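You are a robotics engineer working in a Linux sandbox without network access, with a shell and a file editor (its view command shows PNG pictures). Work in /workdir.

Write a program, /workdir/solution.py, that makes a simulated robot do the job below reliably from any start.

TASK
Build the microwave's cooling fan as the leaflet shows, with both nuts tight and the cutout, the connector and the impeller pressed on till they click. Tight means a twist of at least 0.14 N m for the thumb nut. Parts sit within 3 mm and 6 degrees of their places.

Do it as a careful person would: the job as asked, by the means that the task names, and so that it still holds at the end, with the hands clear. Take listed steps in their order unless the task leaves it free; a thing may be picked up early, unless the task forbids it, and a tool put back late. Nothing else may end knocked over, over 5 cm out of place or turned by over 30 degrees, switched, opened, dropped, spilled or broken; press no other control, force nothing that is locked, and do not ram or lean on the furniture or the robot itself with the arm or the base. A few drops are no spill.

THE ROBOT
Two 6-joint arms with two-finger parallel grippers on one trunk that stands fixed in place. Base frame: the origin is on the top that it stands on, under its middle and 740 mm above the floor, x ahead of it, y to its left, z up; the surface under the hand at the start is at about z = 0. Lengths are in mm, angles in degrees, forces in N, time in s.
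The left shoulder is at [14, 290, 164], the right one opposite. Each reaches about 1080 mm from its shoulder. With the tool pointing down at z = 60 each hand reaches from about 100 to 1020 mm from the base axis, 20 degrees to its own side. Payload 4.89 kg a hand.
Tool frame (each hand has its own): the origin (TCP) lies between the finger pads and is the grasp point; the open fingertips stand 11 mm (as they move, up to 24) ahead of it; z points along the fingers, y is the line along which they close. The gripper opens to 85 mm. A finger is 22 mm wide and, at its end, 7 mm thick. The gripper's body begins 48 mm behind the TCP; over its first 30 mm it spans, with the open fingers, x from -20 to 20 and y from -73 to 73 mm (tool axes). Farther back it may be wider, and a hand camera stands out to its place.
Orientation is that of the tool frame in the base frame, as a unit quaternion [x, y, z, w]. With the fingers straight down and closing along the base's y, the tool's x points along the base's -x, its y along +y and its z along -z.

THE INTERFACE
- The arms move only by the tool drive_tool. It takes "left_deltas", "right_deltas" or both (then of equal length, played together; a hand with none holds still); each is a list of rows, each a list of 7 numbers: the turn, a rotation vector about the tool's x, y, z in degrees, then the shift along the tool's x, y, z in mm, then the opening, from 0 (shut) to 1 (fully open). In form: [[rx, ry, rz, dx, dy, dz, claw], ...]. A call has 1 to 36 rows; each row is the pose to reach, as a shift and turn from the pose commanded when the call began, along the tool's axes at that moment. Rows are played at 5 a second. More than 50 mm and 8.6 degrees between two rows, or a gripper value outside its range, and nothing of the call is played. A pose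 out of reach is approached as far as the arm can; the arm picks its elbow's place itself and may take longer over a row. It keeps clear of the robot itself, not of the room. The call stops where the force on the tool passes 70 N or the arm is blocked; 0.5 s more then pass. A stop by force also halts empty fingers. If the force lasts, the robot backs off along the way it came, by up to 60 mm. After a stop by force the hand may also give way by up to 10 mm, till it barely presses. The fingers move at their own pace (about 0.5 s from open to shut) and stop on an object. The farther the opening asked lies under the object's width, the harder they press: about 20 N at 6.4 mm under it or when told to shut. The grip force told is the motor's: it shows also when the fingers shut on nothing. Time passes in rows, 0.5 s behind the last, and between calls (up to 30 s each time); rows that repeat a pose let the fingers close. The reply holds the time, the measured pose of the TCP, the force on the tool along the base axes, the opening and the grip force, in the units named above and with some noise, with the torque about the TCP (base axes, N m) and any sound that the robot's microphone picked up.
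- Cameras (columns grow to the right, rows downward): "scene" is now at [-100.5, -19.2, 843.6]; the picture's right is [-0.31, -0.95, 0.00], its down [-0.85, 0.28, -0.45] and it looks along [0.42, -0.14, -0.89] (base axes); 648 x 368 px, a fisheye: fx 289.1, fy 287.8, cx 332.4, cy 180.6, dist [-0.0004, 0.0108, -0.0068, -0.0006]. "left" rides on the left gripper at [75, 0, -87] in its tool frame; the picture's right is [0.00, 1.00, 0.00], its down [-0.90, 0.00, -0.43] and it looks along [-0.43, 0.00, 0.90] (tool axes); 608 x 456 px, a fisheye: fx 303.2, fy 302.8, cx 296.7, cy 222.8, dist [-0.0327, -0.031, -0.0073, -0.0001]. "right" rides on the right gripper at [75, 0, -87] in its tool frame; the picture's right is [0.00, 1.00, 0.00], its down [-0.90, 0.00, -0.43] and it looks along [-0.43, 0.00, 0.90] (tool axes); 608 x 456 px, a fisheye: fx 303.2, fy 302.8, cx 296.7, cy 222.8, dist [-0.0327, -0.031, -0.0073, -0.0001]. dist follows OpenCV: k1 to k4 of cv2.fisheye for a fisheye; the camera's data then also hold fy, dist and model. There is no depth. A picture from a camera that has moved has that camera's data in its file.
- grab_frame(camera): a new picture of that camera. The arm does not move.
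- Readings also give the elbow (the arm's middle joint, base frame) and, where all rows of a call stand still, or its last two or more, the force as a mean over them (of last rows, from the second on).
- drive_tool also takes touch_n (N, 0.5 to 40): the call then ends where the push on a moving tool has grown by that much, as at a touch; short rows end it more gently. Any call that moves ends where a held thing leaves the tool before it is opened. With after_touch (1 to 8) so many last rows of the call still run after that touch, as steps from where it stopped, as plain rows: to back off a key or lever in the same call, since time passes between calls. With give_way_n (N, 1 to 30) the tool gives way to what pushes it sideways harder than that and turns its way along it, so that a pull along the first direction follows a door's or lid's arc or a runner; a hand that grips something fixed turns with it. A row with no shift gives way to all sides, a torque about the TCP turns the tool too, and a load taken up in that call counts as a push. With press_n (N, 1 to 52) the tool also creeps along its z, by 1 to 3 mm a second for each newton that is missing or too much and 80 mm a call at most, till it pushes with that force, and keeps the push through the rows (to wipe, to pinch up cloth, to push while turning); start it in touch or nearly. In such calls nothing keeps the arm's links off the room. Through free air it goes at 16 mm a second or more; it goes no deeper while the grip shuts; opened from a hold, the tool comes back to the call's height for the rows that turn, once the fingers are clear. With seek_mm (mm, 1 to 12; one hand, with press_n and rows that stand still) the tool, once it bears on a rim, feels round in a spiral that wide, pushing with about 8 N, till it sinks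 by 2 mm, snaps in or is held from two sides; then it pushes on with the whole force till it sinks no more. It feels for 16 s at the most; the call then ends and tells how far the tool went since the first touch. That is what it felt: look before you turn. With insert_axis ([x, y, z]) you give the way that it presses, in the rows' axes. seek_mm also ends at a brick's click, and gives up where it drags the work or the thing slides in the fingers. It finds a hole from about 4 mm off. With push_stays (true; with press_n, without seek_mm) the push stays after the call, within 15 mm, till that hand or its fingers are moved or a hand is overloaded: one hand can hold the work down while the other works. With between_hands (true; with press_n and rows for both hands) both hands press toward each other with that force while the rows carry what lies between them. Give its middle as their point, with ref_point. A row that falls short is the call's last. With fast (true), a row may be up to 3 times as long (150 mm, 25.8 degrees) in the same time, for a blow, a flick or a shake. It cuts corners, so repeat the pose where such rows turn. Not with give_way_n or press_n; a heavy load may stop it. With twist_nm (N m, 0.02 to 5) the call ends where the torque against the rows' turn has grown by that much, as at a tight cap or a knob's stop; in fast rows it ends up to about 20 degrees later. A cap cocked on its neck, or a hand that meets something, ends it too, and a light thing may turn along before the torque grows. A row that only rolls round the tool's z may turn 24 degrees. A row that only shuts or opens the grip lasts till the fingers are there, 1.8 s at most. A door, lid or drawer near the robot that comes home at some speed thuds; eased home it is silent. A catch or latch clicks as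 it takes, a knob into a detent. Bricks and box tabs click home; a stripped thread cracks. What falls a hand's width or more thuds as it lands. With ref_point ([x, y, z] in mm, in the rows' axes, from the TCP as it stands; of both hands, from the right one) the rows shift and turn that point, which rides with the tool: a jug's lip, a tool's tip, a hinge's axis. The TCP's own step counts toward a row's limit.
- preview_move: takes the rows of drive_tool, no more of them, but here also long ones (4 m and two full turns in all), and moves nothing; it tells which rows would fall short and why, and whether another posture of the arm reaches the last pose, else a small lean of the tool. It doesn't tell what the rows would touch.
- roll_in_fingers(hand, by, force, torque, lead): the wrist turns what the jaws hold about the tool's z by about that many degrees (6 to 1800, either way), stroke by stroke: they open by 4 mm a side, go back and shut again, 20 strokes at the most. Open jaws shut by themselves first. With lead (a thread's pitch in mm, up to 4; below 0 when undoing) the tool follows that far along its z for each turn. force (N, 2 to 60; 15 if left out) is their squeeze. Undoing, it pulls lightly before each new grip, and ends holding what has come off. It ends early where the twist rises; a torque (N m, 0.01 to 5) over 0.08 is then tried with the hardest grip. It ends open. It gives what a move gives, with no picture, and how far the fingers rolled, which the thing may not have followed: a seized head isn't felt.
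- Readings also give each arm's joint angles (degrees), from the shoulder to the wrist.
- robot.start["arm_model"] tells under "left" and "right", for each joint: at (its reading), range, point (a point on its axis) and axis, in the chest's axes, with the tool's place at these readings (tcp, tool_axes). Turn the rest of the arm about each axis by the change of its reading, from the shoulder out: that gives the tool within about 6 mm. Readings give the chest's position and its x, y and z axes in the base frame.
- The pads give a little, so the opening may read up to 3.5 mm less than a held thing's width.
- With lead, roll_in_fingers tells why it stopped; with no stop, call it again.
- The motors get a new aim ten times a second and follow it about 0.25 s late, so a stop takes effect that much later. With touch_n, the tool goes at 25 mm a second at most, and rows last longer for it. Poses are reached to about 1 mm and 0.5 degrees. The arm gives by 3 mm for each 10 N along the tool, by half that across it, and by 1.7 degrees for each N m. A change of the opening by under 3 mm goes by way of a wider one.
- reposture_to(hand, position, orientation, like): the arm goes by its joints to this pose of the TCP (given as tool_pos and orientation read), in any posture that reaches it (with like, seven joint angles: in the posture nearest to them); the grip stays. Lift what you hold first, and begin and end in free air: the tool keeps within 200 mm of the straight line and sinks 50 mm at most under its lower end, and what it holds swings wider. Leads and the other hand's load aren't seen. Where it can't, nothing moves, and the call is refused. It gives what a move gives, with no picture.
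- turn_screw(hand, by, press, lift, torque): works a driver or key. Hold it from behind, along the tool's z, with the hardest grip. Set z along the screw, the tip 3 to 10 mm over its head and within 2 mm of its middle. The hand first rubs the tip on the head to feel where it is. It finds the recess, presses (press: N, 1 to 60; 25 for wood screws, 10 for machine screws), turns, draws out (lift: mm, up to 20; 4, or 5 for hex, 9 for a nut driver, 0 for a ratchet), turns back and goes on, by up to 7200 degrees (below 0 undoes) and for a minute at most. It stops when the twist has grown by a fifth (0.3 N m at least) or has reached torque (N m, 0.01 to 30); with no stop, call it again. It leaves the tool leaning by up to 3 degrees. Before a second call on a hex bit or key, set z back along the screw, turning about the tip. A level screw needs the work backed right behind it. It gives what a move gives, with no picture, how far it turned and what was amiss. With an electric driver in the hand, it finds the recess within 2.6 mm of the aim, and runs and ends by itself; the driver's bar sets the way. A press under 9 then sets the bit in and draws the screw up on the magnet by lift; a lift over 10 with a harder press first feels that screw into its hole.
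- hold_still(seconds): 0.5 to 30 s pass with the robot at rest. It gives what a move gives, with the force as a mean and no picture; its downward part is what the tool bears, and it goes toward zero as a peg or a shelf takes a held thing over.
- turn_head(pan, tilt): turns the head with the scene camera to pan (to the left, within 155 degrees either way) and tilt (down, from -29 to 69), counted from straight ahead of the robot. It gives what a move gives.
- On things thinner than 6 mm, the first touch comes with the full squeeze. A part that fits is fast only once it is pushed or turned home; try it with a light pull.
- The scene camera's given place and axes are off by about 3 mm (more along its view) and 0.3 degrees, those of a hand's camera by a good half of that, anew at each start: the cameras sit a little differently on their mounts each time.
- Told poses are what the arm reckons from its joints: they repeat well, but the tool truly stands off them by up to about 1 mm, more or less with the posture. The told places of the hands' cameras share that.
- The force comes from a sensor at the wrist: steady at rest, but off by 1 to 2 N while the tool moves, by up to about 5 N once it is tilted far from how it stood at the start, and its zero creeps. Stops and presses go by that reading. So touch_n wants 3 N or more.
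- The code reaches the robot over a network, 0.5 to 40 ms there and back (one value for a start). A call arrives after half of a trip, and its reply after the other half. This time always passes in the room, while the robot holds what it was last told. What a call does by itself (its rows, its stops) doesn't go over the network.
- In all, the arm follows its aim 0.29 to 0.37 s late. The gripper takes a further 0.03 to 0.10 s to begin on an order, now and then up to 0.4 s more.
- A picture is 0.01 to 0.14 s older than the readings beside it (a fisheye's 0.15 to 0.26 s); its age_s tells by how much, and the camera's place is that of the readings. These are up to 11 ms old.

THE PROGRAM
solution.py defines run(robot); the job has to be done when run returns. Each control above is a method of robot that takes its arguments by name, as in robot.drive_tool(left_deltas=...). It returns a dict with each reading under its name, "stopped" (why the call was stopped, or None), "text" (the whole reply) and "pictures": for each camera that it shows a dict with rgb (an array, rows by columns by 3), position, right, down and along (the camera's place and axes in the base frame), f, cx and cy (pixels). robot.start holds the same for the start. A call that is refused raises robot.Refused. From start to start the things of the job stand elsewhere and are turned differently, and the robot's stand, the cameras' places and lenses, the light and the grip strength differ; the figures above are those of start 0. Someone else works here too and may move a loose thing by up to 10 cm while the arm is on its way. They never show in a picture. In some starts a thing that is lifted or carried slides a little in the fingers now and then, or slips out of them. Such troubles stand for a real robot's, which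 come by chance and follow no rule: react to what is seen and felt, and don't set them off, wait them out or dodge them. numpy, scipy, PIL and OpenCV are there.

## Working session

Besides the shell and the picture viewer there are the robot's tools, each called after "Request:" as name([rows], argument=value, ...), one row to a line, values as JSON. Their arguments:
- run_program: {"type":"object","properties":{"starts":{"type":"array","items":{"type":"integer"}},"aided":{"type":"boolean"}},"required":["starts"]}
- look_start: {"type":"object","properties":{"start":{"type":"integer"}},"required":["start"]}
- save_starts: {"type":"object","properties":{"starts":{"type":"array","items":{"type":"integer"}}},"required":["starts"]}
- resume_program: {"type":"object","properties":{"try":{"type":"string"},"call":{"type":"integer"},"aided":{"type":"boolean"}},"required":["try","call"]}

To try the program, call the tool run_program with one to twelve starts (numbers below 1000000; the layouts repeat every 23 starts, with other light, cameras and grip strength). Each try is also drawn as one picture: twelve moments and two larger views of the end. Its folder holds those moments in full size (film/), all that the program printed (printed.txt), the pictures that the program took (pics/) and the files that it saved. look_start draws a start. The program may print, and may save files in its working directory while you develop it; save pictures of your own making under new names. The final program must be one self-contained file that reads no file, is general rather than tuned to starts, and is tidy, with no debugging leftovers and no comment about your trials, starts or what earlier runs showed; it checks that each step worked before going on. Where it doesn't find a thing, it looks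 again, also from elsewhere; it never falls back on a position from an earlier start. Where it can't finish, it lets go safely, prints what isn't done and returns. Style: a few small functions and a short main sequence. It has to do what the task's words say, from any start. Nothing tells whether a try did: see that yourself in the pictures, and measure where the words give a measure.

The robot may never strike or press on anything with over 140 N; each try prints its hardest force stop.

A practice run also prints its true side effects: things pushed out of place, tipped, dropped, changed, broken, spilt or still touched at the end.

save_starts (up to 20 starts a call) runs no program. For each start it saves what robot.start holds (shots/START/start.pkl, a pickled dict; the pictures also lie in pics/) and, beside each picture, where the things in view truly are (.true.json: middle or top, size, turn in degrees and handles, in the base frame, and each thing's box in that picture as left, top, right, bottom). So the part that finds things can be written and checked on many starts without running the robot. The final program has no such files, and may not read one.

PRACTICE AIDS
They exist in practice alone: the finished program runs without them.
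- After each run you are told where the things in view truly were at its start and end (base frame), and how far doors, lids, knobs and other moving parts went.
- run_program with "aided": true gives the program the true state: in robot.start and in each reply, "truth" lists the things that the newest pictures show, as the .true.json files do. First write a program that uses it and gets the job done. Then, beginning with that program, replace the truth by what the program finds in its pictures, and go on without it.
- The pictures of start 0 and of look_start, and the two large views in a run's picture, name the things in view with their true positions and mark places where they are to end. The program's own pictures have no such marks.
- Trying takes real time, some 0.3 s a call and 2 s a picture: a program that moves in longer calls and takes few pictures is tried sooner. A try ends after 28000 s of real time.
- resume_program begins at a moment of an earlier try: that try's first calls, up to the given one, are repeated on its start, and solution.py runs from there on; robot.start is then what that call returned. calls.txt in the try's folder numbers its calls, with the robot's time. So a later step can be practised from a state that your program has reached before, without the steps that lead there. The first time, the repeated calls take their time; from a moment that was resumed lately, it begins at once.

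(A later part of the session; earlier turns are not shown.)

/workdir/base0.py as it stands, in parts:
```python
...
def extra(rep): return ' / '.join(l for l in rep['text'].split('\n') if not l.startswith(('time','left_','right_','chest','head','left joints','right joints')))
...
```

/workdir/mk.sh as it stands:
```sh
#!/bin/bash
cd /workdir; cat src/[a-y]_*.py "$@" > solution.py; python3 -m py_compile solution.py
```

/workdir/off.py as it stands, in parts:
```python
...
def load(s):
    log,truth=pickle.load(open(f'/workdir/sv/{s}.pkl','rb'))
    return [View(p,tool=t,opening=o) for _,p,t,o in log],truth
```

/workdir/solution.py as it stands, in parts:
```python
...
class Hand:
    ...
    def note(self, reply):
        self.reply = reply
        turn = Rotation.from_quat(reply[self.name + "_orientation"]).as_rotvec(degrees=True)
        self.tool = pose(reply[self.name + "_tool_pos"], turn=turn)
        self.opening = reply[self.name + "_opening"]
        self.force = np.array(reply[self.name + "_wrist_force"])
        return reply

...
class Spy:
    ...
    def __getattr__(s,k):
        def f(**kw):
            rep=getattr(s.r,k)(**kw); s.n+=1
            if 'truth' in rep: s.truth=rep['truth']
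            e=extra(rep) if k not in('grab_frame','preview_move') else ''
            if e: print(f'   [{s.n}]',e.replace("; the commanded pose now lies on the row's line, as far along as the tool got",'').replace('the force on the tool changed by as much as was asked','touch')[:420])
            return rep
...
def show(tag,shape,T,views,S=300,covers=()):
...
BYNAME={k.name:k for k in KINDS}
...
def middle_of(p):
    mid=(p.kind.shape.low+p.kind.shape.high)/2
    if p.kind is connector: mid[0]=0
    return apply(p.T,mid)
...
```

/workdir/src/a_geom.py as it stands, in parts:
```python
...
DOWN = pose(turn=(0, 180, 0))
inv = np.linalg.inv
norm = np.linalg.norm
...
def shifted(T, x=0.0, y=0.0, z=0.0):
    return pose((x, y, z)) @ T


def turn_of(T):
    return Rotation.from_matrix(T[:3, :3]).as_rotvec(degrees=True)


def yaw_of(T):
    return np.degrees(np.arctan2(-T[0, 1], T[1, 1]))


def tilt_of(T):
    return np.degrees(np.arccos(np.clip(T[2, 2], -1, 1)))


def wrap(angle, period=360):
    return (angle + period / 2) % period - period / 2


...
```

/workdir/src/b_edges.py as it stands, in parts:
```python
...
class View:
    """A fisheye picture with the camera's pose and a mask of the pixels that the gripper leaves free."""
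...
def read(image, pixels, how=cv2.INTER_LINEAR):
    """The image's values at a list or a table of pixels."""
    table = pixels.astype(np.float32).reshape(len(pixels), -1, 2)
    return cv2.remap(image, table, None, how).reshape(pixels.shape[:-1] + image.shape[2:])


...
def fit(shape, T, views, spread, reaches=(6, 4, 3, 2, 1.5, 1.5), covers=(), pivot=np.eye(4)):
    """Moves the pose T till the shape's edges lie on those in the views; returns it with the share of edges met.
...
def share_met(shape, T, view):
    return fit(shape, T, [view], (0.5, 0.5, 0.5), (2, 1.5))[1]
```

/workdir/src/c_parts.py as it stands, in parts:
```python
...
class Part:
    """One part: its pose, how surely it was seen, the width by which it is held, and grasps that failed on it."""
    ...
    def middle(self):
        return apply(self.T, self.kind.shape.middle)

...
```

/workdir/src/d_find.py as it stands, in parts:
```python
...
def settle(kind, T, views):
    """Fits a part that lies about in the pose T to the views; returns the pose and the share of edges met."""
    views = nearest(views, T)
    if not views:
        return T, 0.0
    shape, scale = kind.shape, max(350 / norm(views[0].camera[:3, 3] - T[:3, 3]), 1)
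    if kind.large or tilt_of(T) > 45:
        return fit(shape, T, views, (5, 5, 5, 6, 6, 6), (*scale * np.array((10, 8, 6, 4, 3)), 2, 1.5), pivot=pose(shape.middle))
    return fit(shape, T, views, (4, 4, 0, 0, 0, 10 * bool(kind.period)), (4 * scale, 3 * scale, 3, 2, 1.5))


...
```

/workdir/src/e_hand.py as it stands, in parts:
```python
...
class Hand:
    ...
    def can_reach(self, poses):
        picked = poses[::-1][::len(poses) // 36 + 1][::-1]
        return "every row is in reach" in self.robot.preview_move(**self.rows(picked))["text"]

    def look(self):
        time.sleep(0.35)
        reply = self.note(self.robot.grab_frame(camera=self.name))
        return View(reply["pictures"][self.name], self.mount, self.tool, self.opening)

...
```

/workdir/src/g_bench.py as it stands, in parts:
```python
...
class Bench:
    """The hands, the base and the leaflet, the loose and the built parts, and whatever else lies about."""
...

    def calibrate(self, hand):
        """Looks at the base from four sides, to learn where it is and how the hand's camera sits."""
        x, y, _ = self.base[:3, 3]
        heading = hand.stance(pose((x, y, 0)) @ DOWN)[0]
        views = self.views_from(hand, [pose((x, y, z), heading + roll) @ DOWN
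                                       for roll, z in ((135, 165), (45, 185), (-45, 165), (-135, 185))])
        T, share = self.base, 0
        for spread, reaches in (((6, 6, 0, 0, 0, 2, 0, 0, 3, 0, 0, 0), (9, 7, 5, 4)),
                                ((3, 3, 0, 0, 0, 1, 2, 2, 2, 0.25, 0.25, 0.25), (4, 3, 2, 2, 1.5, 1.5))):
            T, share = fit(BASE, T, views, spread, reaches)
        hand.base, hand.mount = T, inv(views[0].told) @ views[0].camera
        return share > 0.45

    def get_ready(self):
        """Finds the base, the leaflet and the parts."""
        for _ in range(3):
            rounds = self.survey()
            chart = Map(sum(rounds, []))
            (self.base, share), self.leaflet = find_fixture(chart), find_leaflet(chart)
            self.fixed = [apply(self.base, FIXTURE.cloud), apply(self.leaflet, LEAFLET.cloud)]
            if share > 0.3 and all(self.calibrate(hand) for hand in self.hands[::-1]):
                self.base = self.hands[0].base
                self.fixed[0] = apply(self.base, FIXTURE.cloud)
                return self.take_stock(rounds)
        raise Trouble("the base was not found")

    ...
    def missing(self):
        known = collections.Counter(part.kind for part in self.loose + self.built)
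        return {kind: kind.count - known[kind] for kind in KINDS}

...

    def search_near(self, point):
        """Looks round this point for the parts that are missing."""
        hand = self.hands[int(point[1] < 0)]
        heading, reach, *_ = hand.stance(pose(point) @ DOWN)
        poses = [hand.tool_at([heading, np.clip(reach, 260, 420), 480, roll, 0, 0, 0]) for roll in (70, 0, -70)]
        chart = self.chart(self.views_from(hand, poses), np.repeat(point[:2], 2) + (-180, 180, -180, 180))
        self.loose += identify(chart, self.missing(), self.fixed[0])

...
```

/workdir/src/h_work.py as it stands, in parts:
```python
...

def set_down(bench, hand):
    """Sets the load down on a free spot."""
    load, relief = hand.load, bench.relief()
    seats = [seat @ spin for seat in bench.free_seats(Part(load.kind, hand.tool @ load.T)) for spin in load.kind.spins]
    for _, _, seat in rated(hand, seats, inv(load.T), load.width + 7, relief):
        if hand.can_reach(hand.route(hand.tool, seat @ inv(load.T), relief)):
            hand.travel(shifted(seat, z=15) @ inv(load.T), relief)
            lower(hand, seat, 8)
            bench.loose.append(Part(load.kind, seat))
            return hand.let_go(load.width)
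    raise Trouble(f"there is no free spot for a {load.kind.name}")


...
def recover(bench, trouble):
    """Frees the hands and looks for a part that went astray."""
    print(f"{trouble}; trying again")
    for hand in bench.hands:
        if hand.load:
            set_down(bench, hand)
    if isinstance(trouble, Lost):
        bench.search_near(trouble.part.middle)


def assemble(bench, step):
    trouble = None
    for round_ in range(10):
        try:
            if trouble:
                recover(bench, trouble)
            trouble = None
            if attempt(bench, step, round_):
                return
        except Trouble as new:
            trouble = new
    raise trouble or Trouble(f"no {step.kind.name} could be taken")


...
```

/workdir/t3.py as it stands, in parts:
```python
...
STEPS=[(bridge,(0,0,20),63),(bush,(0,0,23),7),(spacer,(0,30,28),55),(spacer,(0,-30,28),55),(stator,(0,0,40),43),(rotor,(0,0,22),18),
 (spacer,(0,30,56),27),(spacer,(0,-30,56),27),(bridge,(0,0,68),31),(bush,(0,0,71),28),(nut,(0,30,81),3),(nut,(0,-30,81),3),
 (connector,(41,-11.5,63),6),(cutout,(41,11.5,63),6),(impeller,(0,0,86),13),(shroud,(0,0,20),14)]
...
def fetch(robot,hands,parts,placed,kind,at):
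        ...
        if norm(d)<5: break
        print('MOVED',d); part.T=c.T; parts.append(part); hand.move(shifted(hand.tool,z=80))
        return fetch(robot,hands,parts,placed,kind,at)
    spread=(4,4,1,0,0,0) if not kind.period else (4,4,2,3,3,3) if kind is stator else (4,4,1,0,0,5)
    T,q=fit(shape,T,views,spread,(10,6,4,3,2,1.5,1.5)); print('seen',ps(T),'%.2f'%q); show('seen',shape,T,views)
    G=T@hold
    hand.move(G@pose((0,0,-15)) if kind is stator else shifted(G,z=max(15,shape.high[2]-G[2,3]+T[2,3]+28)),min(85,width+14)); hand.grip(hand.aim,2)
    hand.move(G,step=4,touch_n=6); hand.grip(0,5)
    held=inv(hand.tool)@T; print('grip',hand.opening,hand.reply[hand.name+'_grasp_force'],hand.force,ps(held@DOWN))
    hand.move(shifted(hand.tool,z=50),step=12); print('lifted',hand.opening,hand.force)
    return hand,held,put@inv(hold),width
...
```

```bash
cd /workdir; python3 - <<'E'
s=open('src/d_find.py').read()
s=s.replace("""    return fit(shape, T, views, (4, 4, 0, 0, 0, 10 * bool(kind.period)), (4 * scale, 3 * scale, 3, 2, 1.5))
""","""    turn = 10 * bool(kind.period)
    T, share = fit(shape, T, views, (4, 4, 1, 0, 0, turn), (4 * scale, 3 * scale, 3, 2))
    if abs(T[2, 3]) < 4:
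        return fit(shape, shifted(T, z=-T[2, 3]), views, (3, 3, 0, 0, 0, turn), (3, 2, 1.5))
    return T, share
""")
open('src/d_find.py','w').write(s)
E
cat > dev2.py <<'E'
# ---- development wrapper
import traceback
_log=open('log.txt','w',buffering=1); _R=[None]
def L(*a): print(f'{_R[0].n:4d} {_R[0].t:5.0f}',*a,file=_log)
class Spy2:
    def __init__(s,r,n=0): s.r=r; s.start=r.start; s.Refused=r.Refused; s.n=n; s.t=r.start['time']; s.truth=r.start.get('truth',[]); s.last={}
    def __getattr__(s,k):
        def f(**kw):
            rep=getattr(s.r,k)(**kw); s.n+=1; s.t=rep.get('time',s.t); s.last=rep
            if 'truth' in rep and k=='grab_frame': s.truth=rep['truth']
            e=extra(rep) if k not in('grab_frame','preview_move') else ''
            if k=='preview_move' and 'every row' not in rep['text']: e='PV '+extra(rep)[:150]
            for a,b in (("; the commanded pose now lies on the row's line, as far along as the tool got",''),('the force on the tool changed by as much as was asked','touch'),('; the commanded pose is now the measured one',''),('it sank and bears again, or is held from two sides','sank'),('tool went since the first touch','went')): e=e.replace(a,b)
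            if e and not (e.endswith('touch') and '/' not in e): L('   >',e[:300])
            return rep
        return f
def tru(part):
    c=[t for t in _R[0].truth if t['name']==part.kind.name]
    if not c: return ''
    m=middle_of(part); t=min(c,key=lambda t:norm(np.array(t['centre'])-m))
    return f"true-est {(t['centre']-m).round(1)} tilt {t['tilt']}"+(f" dyaw {wrap(t['yaw']+90-yaw_of(part.T),part.kind.period):.0f}" if part.kind.period else '')
def p3(T): return f"{T[:3,3].round(1)} y{yaw_of(T):.0f} t{tilt_of(T@DOWN if T[2,2]<-.3 else T):.1f}"
def wrapf(name,after=None,before=None,owner=None):
    f=getattr(owner,name) if owner else globals()[name]
    def g(*a,**k):
        t0=time.process_time(); b=before(*a,**k) if before else None
        r=f(*a,**k)
        if after: after(r,b,time.process_time()-t0,*a,**k)
        return r
    setattr(owner,name,g) if owner else globals().__setitem__(name,g)
_views=[]
wrapf('look',lambda r,b,dt,h:(_views.append(r),_views.__delitem__(slice(0,-12))),owner=Hand)
_vi=View.__init__
def _vi2(s,picture,mount=np.eye(4),tool=None,opening=0): _vi(s,picture,mount,tool,opening); s.src=(picture,mount,tool,opening)
View.__init__=_vi2
def keep(tag,*o): os.makedirs('kept',exist_ok=True); pickle.dump(o,open(f'kept/{_R[0].n:04d}_{tag}.pkl','wb'))
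def pp(parts): return [(p.kind.name,p.T) for p in parts]
wrapf('calibrate',lambda r,b,dt,s,h:L('cal',h.name,r,p3(h.base),h.mount[:3,3].round(1),turn_of(h.mount).round(2)),owner=Bench)
def _stock(r,b,dt,s,rounds):
    L('stock %.0fs'%dt,' '.join(f'{p.kind.name.split()[-1]}({p.middle[0]:.0f},{p.middle[1]:.0f},{p.T[2,3]:.0f},t{tilt_of(p.T):.0f}|{p.score:.2f})' for p in s.loose),'MISSING',[k.name for k,n in s.missing().items() if n])
    keep('stock',[[v.src for v in vs] for vs in rounds],[h.mount for h in s.hands],s.base,s.leaflet,pp(s.built))
wrapf('take_stock',_stock,owner=Bench)
def _near(r,b,dt,s,point):
    L('near',np.round(point),[(p.kind.name,p3(p.T),round(p.score,2),tru(p)) for p in s.loose[b:]],'TRUTH',[(t['name'],t['centre'],t.get('tilt')) for t in _R[0].truth if t['name'] in BYNAME and s.missing()[BYNAME[t['name']]]+sum(p.kind.name==t['name'] for p in s.loose[b:]) and norm(np.array(t['centre'])-point)<260])
    keep('near',[v.src for v in _views[-3:]],point,s.base,s.leaflet,pp(s.built),pp(s.loose[:b]),_R[0].truth)
wrapf('search_near',_near,lambda s,p:len(s.loose),owner=Bench)
wrapf('choose',lambda r,b,dt,*a:L('plan %.0fs'%dt,*(['none'] if r is None else [r.part.kind.name,'%.1f'%r.cost,r.hand.name,'w',r.width,r.opening,p3(r.pick),'|',p3(r.seat@r.hold)])))
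_insp=inspect
def inspect(bench,plan):
    T0=plan.part.T
    try: return _insp(bench,plan)
    finally:
        p=plan.part; L('seen',p3(p.T),'d',(p.T-T0)[:3,3].round(1),'sh %.2f %.2f'%tuple(share_met(p.kind.shape,p.T,v) for v in _views[-2:]),tru(p))
        show('seen',p.kind.shape,p.T,_views[-2:],200); keep('seen',[v.src for v in _views[-2:]],p.kind.name,T0,_R[0].truth)
wrapf('grab',lambda r,b,dt,bench,plan,pick:L('grab',plan.hand.opening,_R[0].last[plan.hand.name+'_grasp_force']))
def _sight(r,b,dt,bench,h):
    p=Part(h.load.kind,h.tool@h.load.T); L('sight','d',(h.load.T-b)[:3,3].round(1),turn_of(h.load.T@inv(b)).round(1),'sh %.2f'%share_met(p.kind.shape,p.T,_views[-1]),'base',(r-h.base)[:2,3].round(1),tru(p))
    show('held',p.kind.shape,p.T,_views[-1:],200); keep('held',_views[-1].src,p.kind.name,b,h.base,pp(bench.built),_R[0].truth)
wrapf('sight',_sight,lambda bench,h:h.load.T)
wrapf('lower',lambda r,b,dt,h,seat,below=3:L('lower',(inv(seat)@h.tool@h.load.T)[:3,3].round(1)))
wrapf('press',lambda r,b,dt,h,f,**k:L('press',f,h.tool[:3,3]-b,_R[0].last[h.name+'_wrist_force'],_R[0].last.get('heard')),lambda h,f,**k:h.tool[:3,3],owner=Hand)
wrapf('set_down',lambda r,b,dt,bench,h:L('setdown',bench.loose[-1].kind.name,p3(bench.loose[-1].T)))
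def _conf(r,b,dt,bench,h,p):
    T,q=fit(p.kind.shape,p.T,_views[-1:],(1.5,1.5,0,0,0,1),(4,3,2,1.5),[(o.kind.shape,o.T) for o in bench.built])
    L('confirm',r,'%.2f'%q,(T-p.T)[:2,3].round(1),tru(p)); show('put',p.kind.shape,p.T,_views[-1:],200); keep('put',_views[-1].src,p.kind.name,p.T,h.base,pp(bench.built),_R[0].truth)
wrapf('confirm',_conf)
def _rec(bench,t): L('TROUBLE',t)
wrapf('recover',None,_rec)
def _asm(bench,step):
    L('=====',step.name)
    pickle.dump((STEPS.index(step),[(h.mount,h.base) for h in bench.hands],bench.base,bench.leaflet,bench.covered,bench.fixed,bench.clutter,pp(bench.loose),pp(bench.built)),open(f'st_{_R[0].n}.pkl','wb'))
wrapf('assemble',None,_asm)
_run=run
def print(*a,**k):
    import builtins
    if 'file' in k: builtins.print(*a,**k)
    elif not str(a[0]).endswith('is on') and 'trying again' not in str(a[0]): builtins.print(*a,**k); L(*a)
def run(robot):
    global STEPS
    if robot.start['time']>.5:
        d,n=open('/workdir/resume.txt').read().split(); _R[0]=Spy2(robot,int(n))
        k,hs,*st,loose,built=pickle.load(open(f'/workdir/runs/{d}/st_{n}.pkl','rb')); ALL=STEPS
        def ready(b):
            for h,x in zip(b.hands,hs): h.mount,h.base=x
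            b.base,b.leaflet,b.covered,b.fixed,b.clutter=st; b.loose,b.built=[[Part(BYNAME[n],T) for n,T in l] for l in (loose,built)]
        Bench.get_ready=ready; _a=assemble
        globals()['assemble']=lambda bench,step:_a(bench,step) if k<=STEPS.index(step)<END else None
    else:
        _R[0]=Spy2(robot); _a=assemble
        globals()['assemble']=lambda bench,step:_a(bench,step) if STEPS.index(step)<END else None
    try: _run(_R[0])
    except Exception: L(traceback.format_exc()); raise
    L('END')
END=99
E
./mk.sh dev.py dev2.py
```

```text
(no output)
```

Request:
run_program(starts=[3,10], aided=true)

```text
start 3: the program crashed; ended at 7 s after 3 calls; force stops 0; side effects: none; picture: runs/021_start3/film.png
truly, at the start (base frame, mm): stator middle [306.0, 209.0, 19.0], turned 137.0 degrees; rotor middle [419.0, 119.0, 48.0], turned 169.0 degrees; bearing bridge middle [113.0, 284.0, 4.0], turned 85.0 degrees; bearing bridge middle [182.0, 244.0, 4.0], turned 127.0 degrees; bronze bush middle [534.0, 268.0, 6.0], turned -70.0 degrees; nylon spacer middle [146.0, 5.0, 6.0], turned -89.0 degrees; nylon spacer middle [406.0, -20.0, 6.0], turned 9.0 degrees; nylon spacer middle [207.0, 63.0, 6.0], turned -19.0 degrees; nylon spacer middle [406.0, 237.0, 6.0], turned -143.0 degrees; fan shroud middle [190.0, -587.0, 52.0], turned 83.0 degrees; thumb nut middle [273.0, -269.0, 8.0], turned 63.0 degrees; thermal cutout middle [139.0, -302.0, 9.0], turned -1.0 degrees; motor connector middle [415.0, -162.0, 9.0], turned -102.0 degrees; impeller middle [441.0, -449.0, 20.0], turned 10.0 degrees; motor rest middle [392.0, 102.0, 13.0], turned -88.0 degrees; leaflet middle [609.0, -116.0, 133.0], turned -90.0 degrees
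truly, at the end (base frame, mm): stator middle [306.0, 209.0, 19.0], turned 137.0 degrees; rotor middle [419.0, 119.0, 48.0], turned 169.0 degrees; bearing bridge middle [113.0, 284.0, 4.0], turned 85.0 degrees; bearing bridge middle [182.0, 244.0, 4.0], turned 127.0 degrees; bronze bush middle [534.0, 268.0, 6.0], turned -70.0 degrees; nylon spacer middle [406.0, 237.0, 6.0], turned -143.0 degrees; fan shroud middle [190.0, -587.0, 52.0], turned 83.0 degrees; thumb nut middle [273.0, -269.0, 8.0], turned 63.0 degrees; motor connector middle [415.0, -162.0, 9.0], turned -102.0 degrees; impeller middle [441.0, -449.0, 20.0], turned 10.0 degrees
Traceback (most recent call last):
  File "solution.py", line 1341, in run
    try: _run(_R[0])
         ~~~~^^^^^^^
  File "solution.py", line 1177, in run
    bench.get_ready()
    ~~~~~~~~~~~~~~~^^
  File "solution.py", line 834, in get_ready
    rounds = self.survey()
  File "solution.py", line 815, in survey
    return [self.views_from(hand, [pose((x, y * hand.side, z), yaw * hand.side) @ DOWN for x, y, z, yaw in places])
            ~~~~~~~~~~~~~~~^^^^^^^^^^^^^^^^^^^^^^^^^^^^^^^^^^^^^^^^^^^^^^^^^^^^^^^^^^^^^^^^^^^^^^^^^^^^^^^^^^^^^^^^
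  File "solution.py", line 810, in views_from
    return [hand.look_from(T, relief) for T in poses]
            ~~~~~~~~~~~~~~^^^^^^^^^^^
  File "solution.py", line 708, in look_from
    return self.look()
           ~~~~~~~~~^^
  File "solution.py", line 1277, in g
    r=f(*a,**k)
  File "solution.py", line 659, in look
    reply = self.note(self.robot.grab_frame(camera=self.name))
  File "solution.py", line 623, in note
    turn = Rotation.from_quat(reply[self.name + "_orientation"]).as_rotvec(degrees=True)
                              ~~~~~^^^^^^^^^^^^^^^^^^^^^^^^^^^^
KeyError: 'left_orientation'

start 10: the program crashed; ended at 8 s after 3 calls; force stops 0; side effects: none; picture: runs/021_start10/film.png
truly, at the start (base frame, mm): stator middle [347.0, 118.0, 28.0], turned 136.0 degrees; rotor middle [233.0, 354.0, 15.0], turned 58.0 degrees; bearing bridge middle [146.0, 15.0, 4.0], turned -69.0 degrees; bronze bush middle [244.0, 100.0, 6.0], turned -71.0 degrees; bearing bridge middle [476.0, 81.0, 4.0], turned -169.0 degrees; bronze bush middle [212.0, 147.0, 6.0], turned 137.0 degrees; nylon spacer middle [402.0, 13.0, 6.0], turned -61.0 degrees; nylon spacer middle [148.0, 87.0, 6.0], turned 130.0 degrees; nylon spacer middle [499.0, 169.0, 6.0], turned 148.0 degrees; nylon spacer middle [440.0, 379.0, 6.0], turned 79.0 degrees; fan shroud middle [280.0, -482.0, 52.0], turned 54.0 degrees; thumb nut middle [155.0, -225.0, 8.0], turned -114.0 degrees; thumb nut middle [250.0, -186.0, 8.0], turned 72.0 degrees; thermal cutout middle [437.0, -63.0, 9.0], turned -18.0 degrees; motor connector middle [446.0, -11.0, 9.0], turned -78.0 degrees; impeller middle [441.0, -260.0, 20.0], turned -110.0 degrees
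truly, at the end (base frame, mm): stator middle [347.0, 118.0, 28.0], turned 136.0 degrees; rotor middle [233.0, 354.0, 15.0], turned 58.0 degrees; bearing bridge middle [146.0, 15.0, 4.0], turned -69.0 degrees; bearing bridge middle [476.0, 81.0, 4.0], turned -169.0 degrees; nylon spacer middle [440.0, 379.0, 6.0], turned 79.0 degrees; fan shroud middle [280.0, -482.0, 52.0], turned 54.0 degrees; thermal cutout middle [437.0, -63.0, 9.0], turned -18.0 degrees; motor connector middle [446.0, -11.0, 9.0], turned -78.0 degrees; impeller middle [441.0, -260.0, 20.0], turned -110.0 degrees
Traceback (most recent call last):
  File "solution.py", line 1341, in run
    try: _run(_R[0])
         ~~~~^^^^^^^
  File "solution.py", line 1177, in run
    bench.get_ready()
    ~~~~~~~~~~~~~~~^^
  File "solution.py", line 834, in get_ready
    rounds = self.survey()
  File "solution.py", line 815, in survey
    return [self.views_from(hand, [pose((x, y * hand.side, z), yaw * hand.side) @ DOWN for x, y, z, yaw in places])
            ~~~~~~~~~~~~~~~^^^^^^^^^^^^^^^^^^^^^^^^^^^^^^^^^^^^^^^^^^^^^^^^^^^^^^^^^^^^^^^^^^^^^^^^^^^^^^^^^^^^^^^^
  File "solution.py", line 810, in views_from
    return [hand.look_from(T, relief) for T in poses]
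            ~~~~~~~~~~~~~~^^^^^^^^^^^
  File "solution.py", line 708, in look_from
    return self.look()
           ~~~~~~~~~^^
  File "solution.py", line 1277, in g
    r=f(*a,**k)
  File "solution.py", line 659, in look
    reply = self.note(self.robot.grab_frame(camera=self.name))
  File "solution.py", line 623, in note
    turn = Rotation.from_quat(reply[self.name + "_orientation"]).as_rotvec(degrees=True)
                              ~~~~~^^^^^^^^^^^^^^^^^^^^^^^^^^^^
KeyError: 'left_orientation'
```

```bash
cd /workdir && wc -l src/*.py dev.py dev2.py && cat mk.sh && cat src/a_geom.py src/b_edges.py
```

```text
   57 src/a_geom.py
  201 src/b_edges.py
   96 src/c_parts.py
  178 src/d_find.py
  197 src/e_hand.py
   49 src/f_plan.py
  109 src/g_bench.py
  296 src/h_work.py
   67 dev.py
   94 dev2.py
 1344 total
#!/bin/bash
cd /workdir; cat src/[a-y]_*.py "$@" > solution.py; python3 -m py_compile solution.py
"""Builds the microwave's cooling fan with two arms, guided by the hand cameras and by touch."""
import collections
import contextlib
import functools
import itertools
import time

import cv2
import numpy as np
from scipy import ndimage
from scipy.spatial import KDTree
from scipy.spatial.transform import Rotation

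# ---------------------------------------------------------------- poses (4 x 4 matrices, mm and degrees)


def pose(at=(0, 0, 0), yaw=0.0, turn=None):
    """The pose at a point, turned about z by yaw, or by the rotation vector turn."""
    T = np.eye(4)
    T[:3, :3] = cv2.Rodrigues(np.radians((0, 0, yaw) if turn is None else turn))[0]
    T[:3, 3] = at
    return T


DOWN = pose(turn=(0, 180, 0))
inv = np.linalg.inv
norm = np.linalg.norm


def apply(T, points):
    return np.asarray(points, float) @ T[:3, :3].T + T[:3, 3]


def shifted(T, x=0.0, y=0.0, z=0.0):
    return pose((x, y, z)) @ T


def turn_of(T):
    return Rotation.from_matrix(T[:3, :3]).as_rotvec(degrees=True)


def yaw_of(T):
    return np.degrees(np.arctan2(-T[0, 1], T[1, 1]))


def tilt_of(T):
    return np.degrees(np.arccos(np.clip(T[2, 2], -1, 1)))


def wrap(angle, period=360):
    return (angle + period / 2) % period - period / 2


def unit(angle):
    return np.stack([np.cos(np.radians(angle)), np.sin(np.radians(angle)), 0 * np.asarray(angle)], -1)


# ---------------------------------------------------------------- shapes and their fit to pictures


class Shape:
    """A thing made of upright tubes (x, y, inner radius, outer radius, z0, z1), boxes
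    (x0, x1, y0, y1, z0, z1) and further lines, with points along its edges."""

    def __init__(self, tubes=(), boxes=(), lines=(), step=1.5, sheets=()):
        self.tubes, self.boxes, self.step = tubes, boxes, step
        lines = list(lines)
        for x, y, inner, outer, z0, z1 in tubes:
            lines += [circle(x, y, outer, z0), circle(x, y, outer, z1)] + [circle(x, y, inner, z1)] * bool(inner)
        for x0, x1, y0, y1, z0, z1 in boxes:
            lines += [oblong(x0, x1, y0, y1, z) for z in (z0, z1)]
            lines += [[(x, y, z0), (x, y, z1)] for x in (x0, x1) for y in (y0, y1)]
        self.points, self.tangents = self.sample(lines)
        self.size = norm(np.ptp(self.points, axis=0))
        self.low, self.high = self.points.min(0), self.points.max(0)
        self.middle = (self.low + self.high) / 2
        grid = np.mgrid[tuple(slice(a + 0.1, b, 3) for a, b in zip(self.low, self.high))].reshape(3, -1).T
        self.cloud = np.vstack([self.points, *sheets, grid[self.holds(grid, 0) & ~self.holds(grid, -3)]])

    def sample(self, lines):
        points, tangents = [np.zeros((0, 3))], [np.zeros((0, 3))]
        for line in map(np.array, lines):
            run = np.r_[0, np.cumsum(norm(np.diff(line, axis=0), axis=1))]
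            count = max(int(run[-1] / self.step + 0.37), 1)
            at = (np.arange(count) + 0.5) * run[-1] / count
            a, b = (np.stack([np.interp(at + d, run, c) for c in line.T], 1) for d in (-0.05, 0.05))
            points.append((a + b) / 2)
            tangents.append((b - a) * 10)
        return np.vstack(points), np.vstack(tangents)

    def holds(self, points, margin=-0.25):
        """Which points lie within the shape, grown by the margin."""
        x, y, z = np.moveaxis(points, -1, 0)
        hit = np.zeros(x.shape, bool)
        for cx, cy, inner, outer, z0, z1 in self.tubes:
            r = np.hypot(x - cx, y - cy)
            hit |= (r < outer + margin) & (r > inner - margin - (inner == 0)) & (z > z0 - margin) & (z < z1 + margin)
        for x0, x1, y0, y1, z0, z1 in self.boxes:
            hit |= ((x > x0 - margin) & (x < x1 + margin) & (y > y0 - margin) & (y < y1 + margin)
                    & (z > z0 - margin) & (z < z1 + margin))
        return hit

    def hides(self, points, eye):
        """Which points the shape hides from the eye."""
        way = eye - points
        way /= norm(way, axis=1, keepdims=True)
        return self.holds(points[:, None] + way[:, None] * (np.linspace(0, 1, 48) ** 2 * self.size)[:, None]).any(1)

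    def edges(self, eye):
        """Points and tangents of all edges, with the tubes' outlines as the eye sees them."""
        lines = []
        for x, y, _, r, z0, z1 in self.tubes:
            toward = np.degrees(np.arctan2(eye[1] - y, eye[0] - x))
            spread = np.degrees(np.arccos(min(r / (np.hypot(eye[0] - x, eye[1] - y) + 1e-6), 1)))
            lines += [[r * unit(toward + s) + (x, y, z) for z in (z0, z1)] for s in (spread, -spread)]
        points, tangents = self.sample(lines)
        return np.vstack([self.points, points]), np.vstack([self.tangents, tangents])


def circle(x, y, r, z, start=0, end=360):
    return r * unit(np.linspace(start, end, 73)) + (x, y, z)


def oblong(x0, x1, y0, y1, z):
    return [(x0, y0, z), (x1, y0, z), (x1, y1, z), (x0, y1, z), (x0, y0, z)]


def fingertip(opening):
    """How far the fingertips stand ahead of the tool's origin."""
    return np.sqrt(57.15 ** 2 - (opening / 2 - 4.9) ** 2) - 32.8


def gripper_boxes(opening):
    """Boxes round the pads, the fingers, their links and the palm, in the tool frame."""
    y, tip = opening / 2, fingertip(opening)
    half = [(11, y, y + 7.5, tip - 38, tip), (11, y + 7, y + 14, tip - 45, tip - 18), (14, y, y + 32, tip - 58, tip - 33),
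            (20, y / 2, y / 2 + 50, -62, tip - 50), (24, 0, 60, -80, -48)]
    return [(-x, x, *sorted((s * y0, s * y1)), z0, z1) for x, y0, y1, z0, z1 in half for s in (1, -1)]


def corners(box):
    return np.array([(x, y, z) for x in box[:2] for y in box[2:4] for z in box[4:]], float)


class View:
    """A fisheye picture with the camera's pose and a mask of the pixels that the gripper leaves free."""

    def __init__(self, picture, mount=np.eye(4), tool=None, opening=0):
        self.lens = {key: picture[key] for key in ("f", "fy", "cx", "cy", "dist")}
        self.image = cv2.GaussianBlur(picture["rgb"].astype(np.float32), (0, 0), 0.6)
        axes = Rotation.from_matrix(np.stack([picture[key] for key in ("right", "down", "along")], 1))
        self.told = pose(picture["position"], turn=axes.as_rotvec(degrees=True))
        self.camera = self.told @ mount
        self.free = np.zeros(self.image.shape[:2], np.uint8)
        cv2.circle(self.free, (int(picture["cx"]), int(picture["cy"])), int(0.47 * self.free.shape[1]), 1, -1)
        self.free[:3] = self.free[-3:] = 0
        if tool is not None:
            self.free[-50:] = 0
            for box in gripper_boxes(opening):
                hull = cv2.convexHull(self.pixels(apply(tool, corners(box))).round().astype(np.int32))
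                cv2.fillConvexPoly(self.free, hull, 0)

    def bend(self, angle):
        return np.polyval([*self.lens["dist"][::-1], 1], angle ** 2)

    def pixels(self, points):
        x, y, z = np.moveaxis(apply(inv(self.camera), points), -1, 0)
        r = np.hypot(x, y) + 1e-9
        angle = np.minimum(np.arctan2(r, z), 1.4)
        scale = angle * self.bend(angle) / r
        lens = self.lens
        return np.stack([lens["cx"] + lens["f"] * scale * x, lens["cy"] + lens["fy"] * scale * y], -1)

    def rays(self, pixels):
        lens = self.lens
        xy = (np.asarray(pixels, float) - (lens["cx"], lens["cy"])) / (lens["f"], lens["fy"])
        angle = r = norm(xy, axis=-1, keepdims=True) + 1e-9
        for _ in range(10):
            angle = r / self.bend(np.minimum(angle, 1.2))
        return np.concatenate([xy * np.sin(angle) / r, np.cos(angle)], -1) @ self.camera[:3, :3].T

    def sees(self, pixels):
        return read(self.free, pixels, cv2.INTER_NEAREST) > 0


def read(image, pixels, how=cv2.INTER_LINEAR):
    """The image's values at a list or a table of pixels."""
    table = pixels.astype(np.float32).reshape(len(pixels), -1, 2)
    return cv2.remap(image, table, None, how).reshape(pixels.shape[:-1] + image.shape[2:])


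def seek_edges(image, pixels, normals, reach):
    """For each pixel: how far along its normal the likeliest edge lies, and how clear that is (0 to 1)."""
    steps = np.arange(-reach - 1, reach + 1.01, 0.5)
    across = pixels[:, None] + steps[:, None] * normals[:, None]
    along = normals[:, None, ::-1] * (1, -1)
    profile = sum(read(image, across + d * along, cv2.INTER_CUBIC) for d in (-1, 0, 1)) / 3
    slope = norm(profile[:, 2:] - profile[:, :-2], axis=2)
    before, here, after, steps = slope[:, :-2], slope[:, 1:-1], slope[:, 2:], steps[2:-2]
    merit = ((here >= before) & (here > after)) * np.sqrt(here) * np.exp(-(steps / reach) ** 2)
    best = np.arange(len(pixels)), merit.argmax(1)
    a, b, c = before[best], here[best], after[best]
    found = merit[best] > 0
    offset = steps[best[1]] + 0.25 * (a - c) / np.minimum(a - 2 * b + c, -1e-6)
    return found * offset, found * b ** 2 / (b ** 2 + 8 ** 2)


def edge_terms(shape, T, view, reach, covers):
    """Edge offsets in one view, their weights, and their slopes by a motion of the thing and of the camera."""
    eye = view.camera[:3, 3]
    points, tangents = shape.edges(apply(inv(T), eye))
    shown = view.sees(view.pixels(apply(T, points)))
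    for cover, at in [(shape, T), *covers]:
        shown[shown] = ~cover.hides(apply(inv(at) @ T, points[shown]), apply(inv(at), eye))
    if shown.sum() < 3:
        return np.zeros(0), np.zeros(0), np.zeros((0, 12))
    points, tangents = apply(T, points[shown]), tangents[shown] @ T[:3, :3].T
    pixels = view.pixels(points)
    slopes = np.stack([view.pixels(points + 0.01 * axis) - pixels for axis in np.eye(3)], 2) / 0.01
    along = np.einsum("nij,nj->ni", slopes, tangents)
    normals = along[:, ::-1] * (1, -1) / (norm(along, axis=1, keepdims=True) + 1e-9)
    offsets, weights = seek_edges(view.image, pixels, normals, reach)
    pull = np.einsum("ni,nij->nj", normals, slopes)

    def by_motion(frame):
        local = pull @ frame[:3, :3]
        return np.hstack([local, np.radians(np.cross(apply(inv(frame), points), local))])

    return offsets, weights, np.hstack([by_motion(T), -by_motion(view.camera)])


def fit(shape, T, views, spread, reaches=(6, 4, 3, 2, 1.5, 1.5), covers=(), pivot=np.eye(4)):
    """Moves the pose T till the shape's edges lie on those in the views; returns it with the share of edges met.
    The spread tells how far it may shift and turn in the frame T @ pivot. With six figures more, the views'
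    cameras are corrected on their mount too."""
    stiffness = 1 / np.r_[spread, np.zeros(12 - len(spread))].clip(1e-4) ** 2
    total, lever = np.zeros(12), np.eye(12)
    back = inv(pivot)[:3, :3]
    lever[:3, :3] = lever[3:6, 3:6] = back.T
    lever[:3, 3:6] = np.radians(np.cross(pivot[:3, 3], back).T)
    for reach in reaches:
        offsets, weights, slopes = map(np.concatenate, zip(*(edge_terms(shape, T, v, reach, covers) for v in views)))
        slopes, step = slopes @ lever, np.zeros(12)
        for _ in range(4):
            trust = weights / (1 + ((offsets - slopes @ step) / (0.3 * reach)) ** 2) ** 2
            step = np.linalg.solve(slopes.T @ (slopes * trust[:, None]) + np.diag(stiffness),
                                   slopes.T @ (trust * offsets) - stiffness * total)
        total += step
        T = T @ pivot @ pose(step[:3], turn=step[3:6]) @ inv(pivot)
        for view in views if len(spread) > 6 else ():
            view.camera = view.camera @ pose(step[6:9], turn=step[9:])
    return T, np.sum(weights * (abs(offsets) < 1)) / max(len(offsets), 20)


def share_met(shape, T, view):
    return fit(shape, T, [view], (0.5, 0.5, 0.5), (2, 1.5))[1]
```

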